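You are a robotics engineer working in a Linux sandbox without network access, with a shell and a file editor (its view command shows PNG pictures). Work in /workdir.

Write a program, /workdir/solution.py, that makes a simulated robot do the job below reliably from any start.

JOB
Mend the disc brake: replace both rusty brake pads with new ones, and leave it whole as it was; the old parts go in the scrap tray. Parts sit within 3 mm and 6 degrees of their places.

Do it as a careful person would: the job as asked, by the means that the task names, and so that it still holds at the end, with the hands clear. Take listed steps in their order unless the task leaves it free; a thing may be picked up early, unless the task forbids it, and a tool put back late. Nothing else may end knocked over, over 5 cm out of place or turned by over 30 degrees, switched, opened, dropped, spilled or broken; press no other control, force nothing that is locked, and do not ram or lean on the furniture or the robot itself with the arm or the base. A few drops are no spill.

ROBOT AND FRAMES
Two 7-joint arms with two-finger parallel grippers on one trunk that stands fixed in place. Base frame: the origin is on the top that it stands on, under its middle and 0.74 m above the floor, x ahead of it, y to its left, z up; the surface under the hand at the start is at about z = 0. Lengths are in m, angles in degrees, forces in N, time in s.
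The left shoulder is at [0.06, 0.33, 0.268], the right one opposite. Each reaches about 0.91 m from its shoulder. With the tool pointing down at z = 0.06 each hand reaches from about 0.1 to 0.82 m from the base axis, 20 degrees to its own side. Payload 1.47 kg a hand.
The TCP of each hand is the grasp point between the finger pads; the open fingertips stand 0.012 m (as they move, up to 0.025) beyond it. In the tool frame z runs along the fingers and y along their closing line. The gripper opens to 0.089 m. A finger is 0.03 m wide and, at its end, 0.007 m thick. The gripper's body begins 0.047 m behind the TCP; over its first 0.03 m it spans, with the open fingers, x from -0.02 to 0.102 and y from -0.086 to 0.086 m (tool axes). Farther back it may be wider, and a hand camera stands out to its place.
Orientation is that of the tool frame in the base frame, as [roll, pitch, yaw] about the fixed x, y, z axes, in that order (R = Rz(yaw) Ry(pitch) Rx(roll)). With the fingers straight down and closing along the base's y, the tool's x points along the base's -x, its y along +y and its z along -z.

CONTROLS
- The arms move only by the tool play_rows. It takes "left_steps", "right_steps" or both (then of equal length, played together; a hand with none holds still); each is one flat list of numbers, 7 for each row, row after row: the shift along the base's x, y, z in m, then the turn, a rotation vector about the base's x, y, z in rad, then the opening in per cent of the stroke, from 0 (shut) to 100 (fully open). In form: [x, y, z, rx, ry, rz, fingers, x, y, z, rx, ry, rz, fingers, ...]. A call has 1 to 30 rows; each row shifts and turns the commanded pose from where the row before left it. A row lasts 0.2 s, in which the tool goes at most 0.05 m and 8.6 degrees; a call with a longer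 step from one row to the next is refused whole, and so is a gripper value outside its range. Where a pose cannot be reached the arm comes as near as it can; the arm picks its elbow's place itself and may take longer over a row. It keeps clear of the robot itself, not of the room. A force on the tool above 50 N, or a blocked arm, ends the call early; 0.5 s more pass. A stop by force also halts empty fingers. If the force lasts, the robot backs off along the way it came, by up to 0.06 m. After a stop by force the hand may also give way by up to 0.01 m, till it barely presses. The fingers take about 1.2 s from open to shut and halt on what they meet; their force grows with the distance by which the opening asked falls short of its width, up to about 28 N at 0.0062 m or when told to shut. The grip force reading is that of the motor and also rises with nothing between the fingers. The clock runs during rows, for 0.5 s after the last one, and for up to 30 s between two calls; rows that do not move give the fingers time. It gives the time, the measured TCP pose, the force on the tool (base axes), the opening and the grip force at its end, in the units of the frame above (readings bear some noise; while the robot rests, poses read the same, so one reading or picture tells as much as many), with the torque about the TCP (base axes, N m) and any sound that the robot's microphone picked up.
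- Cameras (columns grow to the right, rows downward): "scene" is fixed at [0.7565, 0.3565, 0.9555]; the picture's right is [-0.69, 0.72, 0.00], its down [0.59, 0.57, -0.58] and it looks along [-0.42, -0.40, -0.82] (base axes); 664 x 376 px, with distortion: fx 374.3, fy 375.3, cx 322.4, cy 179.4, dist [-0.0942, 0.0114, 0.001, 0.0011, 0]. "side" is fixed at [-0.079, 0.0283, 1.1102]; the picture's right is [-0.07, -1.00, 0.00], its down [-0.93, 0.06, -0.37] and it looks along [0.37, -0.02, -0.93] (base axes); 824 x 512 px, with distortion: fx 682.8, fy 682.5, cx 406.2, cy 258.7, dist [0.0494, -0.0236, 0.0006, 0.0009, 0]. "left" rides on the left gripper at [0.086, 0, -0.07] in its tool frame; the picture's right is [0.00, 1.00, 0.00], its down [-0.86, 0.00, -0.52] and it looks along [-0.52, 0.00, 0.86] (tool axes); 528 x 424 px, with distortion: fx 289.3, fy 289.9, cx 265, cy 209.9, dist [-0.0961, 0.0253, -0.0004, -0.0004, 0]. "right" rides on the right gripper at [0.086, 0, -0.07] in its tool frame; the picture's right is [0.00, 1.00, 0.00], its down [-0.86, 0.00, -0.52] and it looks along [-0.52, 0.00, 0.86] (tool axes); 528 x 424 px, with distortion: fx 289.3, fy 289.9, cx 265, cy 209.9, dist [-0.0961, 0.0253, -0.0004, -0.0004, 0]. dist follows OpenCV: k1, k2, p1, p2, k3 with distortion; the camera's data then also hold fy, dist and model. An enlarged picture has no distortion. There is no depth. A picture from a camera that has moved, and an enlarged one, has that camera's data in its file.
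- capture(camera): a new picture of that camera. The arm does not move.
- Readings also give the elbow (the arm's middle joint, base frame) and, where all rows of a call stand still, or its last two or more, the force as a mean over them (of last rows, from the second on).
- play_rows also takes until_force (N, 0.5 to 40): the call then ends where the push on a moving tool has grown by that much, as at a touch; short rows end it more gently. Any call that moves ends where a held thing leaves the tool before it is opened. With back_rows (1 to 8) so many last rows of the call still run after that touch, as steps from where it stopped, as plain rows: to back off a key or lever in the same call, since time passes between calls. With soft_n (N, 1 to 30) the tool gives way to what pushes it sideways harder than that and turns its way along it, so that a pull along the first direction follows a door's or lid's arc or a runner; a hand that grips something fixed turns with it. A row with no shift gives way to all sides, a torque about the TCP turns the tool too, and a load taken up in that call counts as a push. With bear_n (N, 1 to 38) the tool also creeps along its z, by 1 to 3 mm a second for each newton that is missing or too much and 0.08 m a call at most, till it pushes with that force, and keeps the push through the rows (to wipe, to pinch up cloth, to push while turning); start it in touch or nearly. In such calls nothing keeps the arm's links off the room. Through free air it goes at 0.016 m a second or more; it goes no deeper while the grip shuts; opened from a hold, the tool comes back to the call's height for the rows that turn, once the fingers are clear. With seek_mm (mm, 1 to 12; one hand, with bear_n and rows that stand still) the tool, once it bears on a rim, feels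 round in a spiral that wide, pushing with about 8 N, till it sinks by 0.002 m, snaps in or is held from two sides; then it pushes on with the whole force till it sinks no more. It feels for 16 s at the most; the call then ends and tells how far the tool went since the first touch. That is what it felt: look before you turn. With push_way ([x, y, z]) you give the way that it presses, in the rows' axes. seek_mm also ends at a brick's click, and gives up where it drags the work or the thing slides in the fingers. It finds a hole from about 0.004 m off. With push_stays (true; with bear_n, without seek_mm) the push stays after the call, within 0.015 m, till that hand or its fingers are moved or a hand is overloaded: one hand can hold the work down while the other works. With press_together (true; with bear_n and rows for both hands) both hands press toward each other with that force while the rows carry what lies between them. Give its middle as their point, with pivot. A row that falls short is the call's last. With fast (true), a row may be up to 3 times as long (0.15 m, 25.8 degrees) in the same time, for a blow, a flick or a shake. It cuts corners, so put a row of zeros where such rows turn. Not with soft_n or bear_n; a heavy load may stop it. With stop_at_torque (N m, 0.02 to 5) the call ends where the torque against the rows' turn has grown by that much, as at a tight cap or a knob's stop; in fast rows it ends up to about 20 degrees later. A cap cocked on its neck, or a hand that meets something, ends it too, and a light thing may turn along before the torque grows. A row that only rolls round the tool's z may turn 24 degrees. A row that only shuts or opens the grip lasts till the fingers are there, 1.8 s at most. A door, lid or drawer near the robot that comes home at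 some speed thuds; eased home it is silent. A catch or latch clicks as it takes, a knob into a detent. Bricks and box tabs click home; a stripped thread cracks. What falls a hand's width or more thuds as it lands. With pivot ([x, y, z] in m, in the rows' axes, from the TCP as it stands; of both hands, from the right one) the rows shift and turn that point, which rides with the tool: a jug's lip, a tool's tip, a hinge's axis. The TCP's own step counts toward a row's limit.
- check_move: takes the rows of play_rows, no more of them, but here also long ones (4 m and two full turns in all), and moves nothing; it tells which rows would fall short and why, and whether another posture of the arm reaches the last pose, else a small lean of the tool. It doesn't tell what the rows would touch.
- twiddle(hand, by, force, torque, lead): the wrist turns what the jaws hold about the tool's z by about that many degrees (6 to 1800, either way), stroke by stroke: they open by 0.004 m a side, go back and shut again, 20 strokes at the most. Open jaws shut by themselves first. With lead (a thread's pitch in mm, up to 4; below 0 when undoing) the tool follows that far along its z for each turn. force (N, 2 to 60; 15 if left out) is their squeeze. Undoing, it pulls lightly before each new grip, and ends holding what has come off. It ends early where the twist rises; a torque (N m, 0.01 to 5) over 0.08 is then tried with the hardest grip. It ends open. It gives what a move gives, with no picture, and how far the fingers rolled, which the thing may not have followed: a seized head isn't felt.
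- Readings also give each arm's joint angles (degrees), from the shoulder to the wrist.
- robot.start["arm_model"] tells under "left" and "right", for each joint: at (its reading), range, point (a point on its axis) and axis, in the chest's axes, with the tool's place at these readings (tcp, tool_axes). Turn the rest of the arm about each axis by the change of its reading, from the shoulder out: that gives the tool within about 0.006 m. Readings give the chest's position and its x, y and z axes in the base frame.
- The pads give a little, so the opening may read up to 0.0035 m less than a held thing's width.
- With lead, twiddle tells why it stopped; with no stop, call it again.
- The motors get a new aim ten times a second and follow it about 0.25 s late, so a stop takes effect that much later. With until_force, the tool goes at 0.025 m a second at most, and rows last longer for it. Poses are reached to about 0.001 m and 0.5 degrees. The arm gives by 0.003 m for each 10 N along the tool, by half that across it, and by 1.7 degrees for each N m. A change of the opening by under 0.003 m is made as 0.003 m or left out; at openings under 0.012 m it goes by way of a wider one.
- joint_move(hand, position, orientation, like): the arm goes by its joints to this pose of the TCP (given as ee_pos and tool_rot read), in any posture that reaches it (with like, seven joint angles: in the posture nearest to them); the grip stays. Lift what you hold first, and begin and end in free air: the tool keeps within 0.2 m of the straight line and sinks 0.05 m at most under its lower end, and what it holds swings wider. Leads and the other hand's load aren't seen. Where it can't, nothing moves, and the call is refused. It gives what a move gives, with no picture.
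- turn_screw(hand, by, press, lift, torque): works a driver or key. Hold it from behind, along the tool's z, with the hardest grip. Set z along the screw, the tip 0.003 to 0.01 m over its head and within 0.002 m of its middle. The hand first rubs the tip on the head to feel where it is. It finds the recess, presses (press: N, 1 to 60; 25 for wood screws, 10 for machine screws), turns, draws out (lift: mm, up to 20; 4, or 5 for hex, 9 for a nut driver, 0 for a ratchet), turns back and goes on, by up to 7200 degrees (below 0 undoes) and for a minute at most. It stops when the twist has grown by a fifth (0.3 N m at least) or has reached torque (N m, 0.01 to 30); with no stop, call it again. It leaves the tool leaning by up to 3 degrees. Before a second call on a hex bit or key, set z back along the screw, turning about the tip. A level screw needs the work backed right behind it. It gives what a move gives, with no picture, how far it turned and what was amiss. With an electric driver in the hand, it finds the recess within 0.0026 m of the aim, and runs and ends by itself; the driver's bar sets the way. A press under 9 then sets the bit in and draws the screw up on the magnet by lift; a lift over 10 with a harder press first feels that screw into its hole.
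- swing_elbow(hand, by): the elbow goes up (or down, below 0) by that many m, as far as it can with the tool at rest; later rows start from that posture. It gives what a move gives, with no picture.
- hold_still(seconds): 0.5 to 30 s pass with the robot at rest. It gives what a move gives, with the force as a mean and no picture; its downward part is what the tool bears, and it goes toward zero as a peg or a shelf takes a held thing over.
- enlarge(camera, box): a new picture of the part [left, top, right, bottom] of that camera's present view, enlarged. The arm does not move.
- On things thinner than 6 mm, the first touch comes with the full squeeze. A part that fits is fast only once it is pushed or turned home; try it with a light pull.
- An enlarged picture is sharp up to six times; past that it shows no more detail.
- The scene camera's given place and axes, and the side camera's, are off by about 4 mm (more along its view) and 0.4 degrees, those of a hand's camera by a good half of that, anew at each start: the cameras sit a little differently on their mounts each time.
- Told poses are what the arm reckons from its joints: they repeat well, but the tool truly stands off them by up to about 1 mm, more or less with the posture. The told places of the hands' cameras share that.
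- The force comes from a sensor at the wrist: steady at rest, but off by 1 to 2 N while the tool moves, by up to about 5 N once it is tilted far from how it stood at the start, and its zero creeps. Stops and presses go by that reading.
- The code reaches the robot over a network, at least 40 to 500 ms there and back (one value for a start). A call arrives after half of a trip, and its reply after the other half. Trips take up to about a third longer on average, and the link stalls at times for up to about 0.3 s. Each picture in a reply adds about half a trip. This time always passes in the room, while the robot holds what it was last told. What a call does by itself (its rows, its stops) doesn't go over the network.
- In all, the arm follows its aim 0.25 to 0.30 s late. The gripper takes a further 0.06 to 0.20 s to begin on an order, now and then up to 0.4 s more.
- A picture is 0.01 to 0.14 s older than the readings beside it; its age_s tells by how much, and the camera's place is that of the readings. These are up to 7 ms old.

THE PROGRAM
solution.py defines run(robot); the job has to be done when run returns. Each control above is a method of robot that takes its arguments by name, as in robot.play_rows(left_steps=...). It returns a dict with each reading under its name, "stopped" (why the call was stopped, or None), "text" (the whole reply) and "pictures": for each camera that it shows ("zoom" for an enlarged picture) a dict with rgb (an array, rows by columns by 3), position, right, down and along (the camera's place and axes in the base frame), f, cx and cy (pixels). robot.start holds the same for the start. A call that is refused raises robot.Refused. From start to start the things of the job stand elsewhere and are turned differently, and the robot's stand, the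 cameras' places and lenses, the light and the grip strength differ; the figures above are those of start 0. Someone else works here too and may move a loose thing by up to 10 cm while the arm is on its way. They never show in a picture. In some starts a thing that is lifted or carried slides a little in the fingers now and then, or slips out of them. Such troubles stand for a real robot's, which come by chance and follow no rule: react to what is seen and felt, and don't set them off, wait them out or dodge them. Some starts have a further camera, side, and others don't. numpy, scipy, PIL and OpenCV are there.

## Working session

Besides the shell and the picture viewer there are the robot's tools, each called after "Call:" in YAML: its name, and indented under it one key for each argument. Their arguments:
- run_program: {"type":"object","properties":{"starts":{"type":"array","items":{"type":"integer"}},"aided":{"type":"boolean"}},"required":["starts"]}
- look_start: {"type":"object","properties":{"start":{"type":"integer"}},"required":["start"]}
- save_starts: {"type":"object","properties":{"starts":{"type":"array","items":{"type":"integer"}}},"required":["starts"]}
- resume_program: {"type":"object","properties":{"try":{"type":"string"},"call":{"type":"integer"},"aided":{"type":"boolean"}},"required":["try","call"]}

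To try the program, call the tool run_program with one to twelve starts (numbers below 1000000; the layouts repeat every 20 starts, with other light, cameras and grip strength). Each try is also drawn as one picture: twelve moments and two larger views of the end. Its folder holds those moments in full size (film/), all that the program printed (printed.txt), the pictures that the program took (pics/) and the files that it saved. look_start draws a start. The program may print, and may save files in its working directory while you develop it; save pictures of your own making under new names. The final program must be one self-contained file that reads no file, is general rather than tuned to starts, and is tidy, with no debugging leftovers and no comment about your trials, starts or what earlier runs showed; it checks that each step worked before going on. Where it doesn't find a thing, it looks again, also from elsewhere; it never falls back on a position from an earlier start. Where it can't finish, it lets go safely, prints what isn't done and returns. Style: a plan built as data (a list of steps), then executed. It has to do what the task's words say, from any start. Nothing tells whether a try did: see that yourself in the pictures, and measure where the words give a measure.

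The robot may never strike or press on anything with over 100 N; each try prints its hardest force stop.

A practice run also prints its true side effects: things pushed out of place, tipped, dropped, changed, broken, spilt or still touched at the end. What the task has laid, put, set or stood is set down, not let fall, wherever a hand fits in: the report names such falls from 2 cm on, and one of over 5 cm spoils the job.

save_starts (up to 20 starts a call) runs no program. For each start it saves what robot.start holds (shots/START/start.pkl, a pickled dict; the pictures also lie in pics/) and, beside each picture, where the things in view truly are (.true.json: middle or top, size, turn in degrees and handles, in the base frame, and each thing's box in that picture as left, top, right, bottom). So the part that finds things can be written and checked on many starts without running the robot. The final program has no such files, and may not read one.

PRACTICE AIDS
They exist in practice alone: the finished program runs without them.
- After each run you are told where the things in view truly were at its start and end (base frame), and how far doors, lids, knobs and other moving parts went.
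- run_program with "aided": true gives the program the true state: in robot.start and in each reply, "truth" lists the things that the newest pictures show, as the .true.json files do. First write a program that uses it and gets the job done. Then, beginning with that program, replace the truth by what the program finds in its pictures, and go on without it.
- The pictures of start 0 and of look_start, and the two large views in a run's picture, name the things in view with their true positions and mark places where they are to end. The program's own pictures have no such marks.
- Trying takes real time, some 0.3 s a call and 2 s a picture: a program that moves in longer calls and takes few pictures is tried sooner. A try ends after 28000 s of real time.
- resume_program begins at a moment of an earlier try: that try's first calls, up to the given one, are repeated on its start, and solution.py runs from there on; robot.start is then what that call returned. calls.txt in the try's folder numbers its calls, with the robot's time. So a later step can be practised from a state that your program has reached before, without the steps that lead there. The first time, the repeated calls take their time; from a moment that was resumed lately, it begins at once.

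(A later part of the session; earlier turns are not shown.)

View /workdir/runs/050_start107021/film.png

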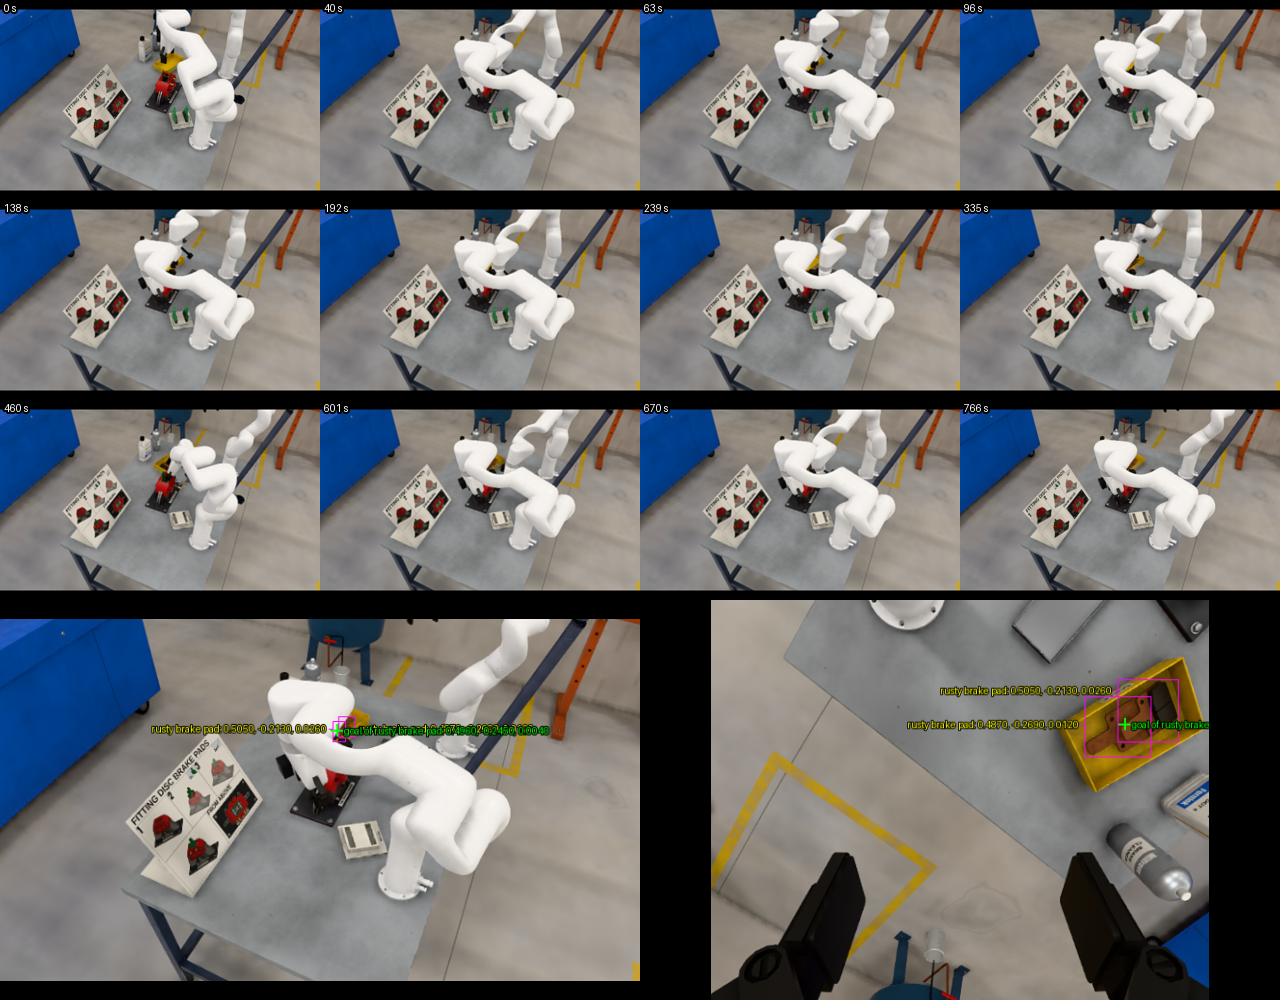

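```bash
cd /workdir && tail -n 8 runs/050_start107021/calls.txt | cut -c1-300; for d in runs/050_*; do cmp $d/solution.py solution.py; done; sed -n 1400,1542p solution.py
```

```text
483 754.5 s play_rows
484 755.5 s play_rows
485 757.0 s play_rows
486 758.1 s play_rows
487 759.5 s play_rows
488 761.7 s play_rows
489 762.0 s enlarge
490 766.1 s play_rows
        hand.travel(pad @ grip.tool @ APPROACH)
        hand.pick(NEW_PAD, pad, grip)
        del self.seen[RACKED_PAD]
        if RACK not in self.seen:
            self.seen[RACKED_PAD] = RACKED_PAD.faced(pad @ pose((RACK_PITCH, 0, 0)))
        self.seen[RACK] = pad @ pose((RACK_PITCH / 2, 0, -0.01))
        hand.move(shifted(hand.tool, z=0.04), 0.006)

    def seat_pad(self, hand):
        place = min(self.empty_slots, key=lambda place: abs(wrap(tool_yaw(hand.holding_at(PAD_SEATS[place])))))
        seat = self.brake_for[hand] @ PAD_SEATS[place]
        hand.unwind()
        hand.travel(hand.holding_at(shifted(seat, z=SLOT_DEPTH + 0.06)))
        if not hand.feel(hand.holding_at(shifted(seat, z=SLOT_DEPTH + 0.025)), 6):
            hand.move(hand.holding_at(shifted(seat, z=SLOT_DEPTH + 0.06)))
            self.set_down(hand)
            raise Trouble("something is in the way over the slot")
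        for inward, aside in ((0, 0), (-0.001, -0.001), (0.001, 0.001)):
            self.measure_pad(hand)
            if self.lower_pad(hand, seat, inward, aside):
                return hand.let_go()
            hand.move(hand.holding_at(shifted(seat, z=SLOT_DEPTH + 0.025)), 0.01)
        raise Trouble("the pad does not go down into its slot")

    @staticmethod
    def lower_pad(hand, seat, inward, aside):
        """Lowers the held pad past the caliper's lip, then past the disc, and gives way where it is nudged aside."""
        for x, upper, lower in ((0.002, SLOT_DEPTH + 0.015, SLOT_DEPTH - 0.01), (inward, SLOT_DEPTH - 0.01, -0.004)):
            hand.settle(hand.holding_at(seat @ pose((x, aside, upper))))
            for force in (7, 9, 11):
                free = hand.feel(hand.holding_at(seat @ pose((x, aside, lower))), force)
                _, y, height = (inv(seat) @ hand.held)[:3, 3]
                if free or height < 0.003:
                    break
                aside = y + GIVE_ACROSS * hand.force @ seat[:3, 1]
            else:
                return height < 0.008
        return True

    def stand_back(self, hand):
        """Goes to rest. A part still in hand is left in the caliper if it sits in it, else set down on the bench."""
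        if hand.load:
            points = carry(inv(self.seen[BRAKE]) @ hand.held, hand.load.part.points)
            if np.any(np.all(np.abs(points) < (0.04, 0.045, CALIPER_TOP), axis=1)):
                hand.let_go()
            else:
                self.set_down(hand)
        hand.travel(hand.rest)


# ---------------------------------------------------------------- the plan

@dataclass
class Step:
    """One item of the plan. `take`, `do` and `check` are each a method of Job followed by its arguments.

    `take` is skipped while the hand still holds the part; the step counts as done once `check` says so.
    If a `vital` step fails, the later ones cannot be done.
    """
    what: str
    hand: str
    do: tuple
    take: tuple = ()
    check: tuple = ()
    vital: bool = True


def pin_step(verb, side, goal, least, most):
    """A pin slides in the fingers while it binds, so it is gripped afresh and measured for each stretch."""
    return Step(f"{verb} the {side} pin", "right", take=(Job.take_pin, side), do=(Job.slide_pin, side, goal),
                check=(Job.pin_stands_out, side, least, most))


def draw_back(side):
    """The pin ends clear of both pads, with its tip still resting in the caliper's wall."""
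    return [pin_step("loosen", side, 0.028, 0.018, 1),
            pin_step("free", side, PIN_FREE, PIN_BINDS, 1),
            pin_step("park", side, 0.0675, 0.0662, 0.0695)]


def put_back(side):
    return [pin_step("start", side, 0.028, -1, 0.04),
            pin_step("advance", side, 0.003, -1, 0.008),
            Step(f"press the {side} pin home", "right", (Job.press_pin, side),
                 check=(Job.pin_stands_out, side, -1, 0.0005), vital=False)]


def clear(hand):
    return Step(f"clear the {hand} hand", hand, (Job.stand_back,))


PLAN = [
    Step("look round on the left", "left", (Job.look_round, RACKED_PAD)),
    clear("left"),
    Step("look round on the right", "right", (Job.look_round, BRAKE, TRAY)),
    *draw_back("right"),
    *draw_back("left"),
    Step("scrap the near rusty pad", "right",
         take=(Job.take_rusty_pad, "near"), do=(Job.lay_pad, -0.03), check=(Job.tray_holds_more,), vital=False),
    Step("scrap the far rusty pad", "right",
         take=(Job.take_rusty_pad, "far"), do=(Job.lay_pad, -0.086), check=(Job.tray_holds_more,), vital=False),
    clear("right"),
    Step("fit the first new pad", "left", take=(Job.take_new_pad,), do=(Job.seat_pad,), check=(Job.brake_holds, 1)),
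    Step("fit the second new pad", "left", take=(Job.take_new_pad,), do=(Job.seat_pad,), check=(Job.brake_holds, 2)),
    clear("left"),
    *put_back("left"),
    *put_back("right"),
    clear("right"),
]
ATTEMPTS = 10


def carry_out(job, step):
    """Tries a step till its check passes; False if it never does."""
    hand = getattr(job, step.hand)

    def call(method, *arguments):
        try:
            outcome = method(job, hand, *arguments)
            return outcome is None or outcome
        except (Trouble, hand.robot.Refused, ValueError) as trouble:
            print(f"{step.what}: {trouble}")
            return False

    for _ in range(ATTEMPTS):
        worked = (hand.load or not step.take or call(*step.take)) and call(*step.do)
        if not hand.load and (call(*step.check) if step.check else worked):
            hand.left_at = None
            job.failed_grips.clear()
            return True
    return False


def run(robot):
    job, undone = Job(robot), []
    for index, step in enumerate(PLAN):
        if not carry_out(job, step):
            undone.append(step)
            carry_out(job, clear(step.hand))
            if step.vital:
                undone += PLAN[index + 1:]
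                break
    print("Not done: " + "; ".join(step.what for step in undone) if undone else "Done.")
```

```bash
cd /workdir && grep -n "rest" solution.py | head -20
```

```text
101:    return map_coordinates(image, [pixels[..., 1], pixels[..., 0]], order=1, mode="nearest")
607:        """Its placements that the views bear out, the surest first."""
701:        self.rest = tool_at((0.28, 0.46 * self.outward, 0.42), 50 * self.outward, 10)
1162:            squarest = max(views, key=lambda view: abs(carry(inv(placement), view.origin)[0]))
1163:            placement = right_way_round(placement, part, squarest)
1283:        """Slides the held pin till it stands out by `goal`, and leaves it resting in its hole."""
1440:        """Goes to rest. A part still in hand is left in the caliper if it sits in it, else set down on the bench."""
1447:        hand.travel(hand.rest)
1474:    """The pin ends clear of both pads, with its tip still resting in the caliper's wall."""
```

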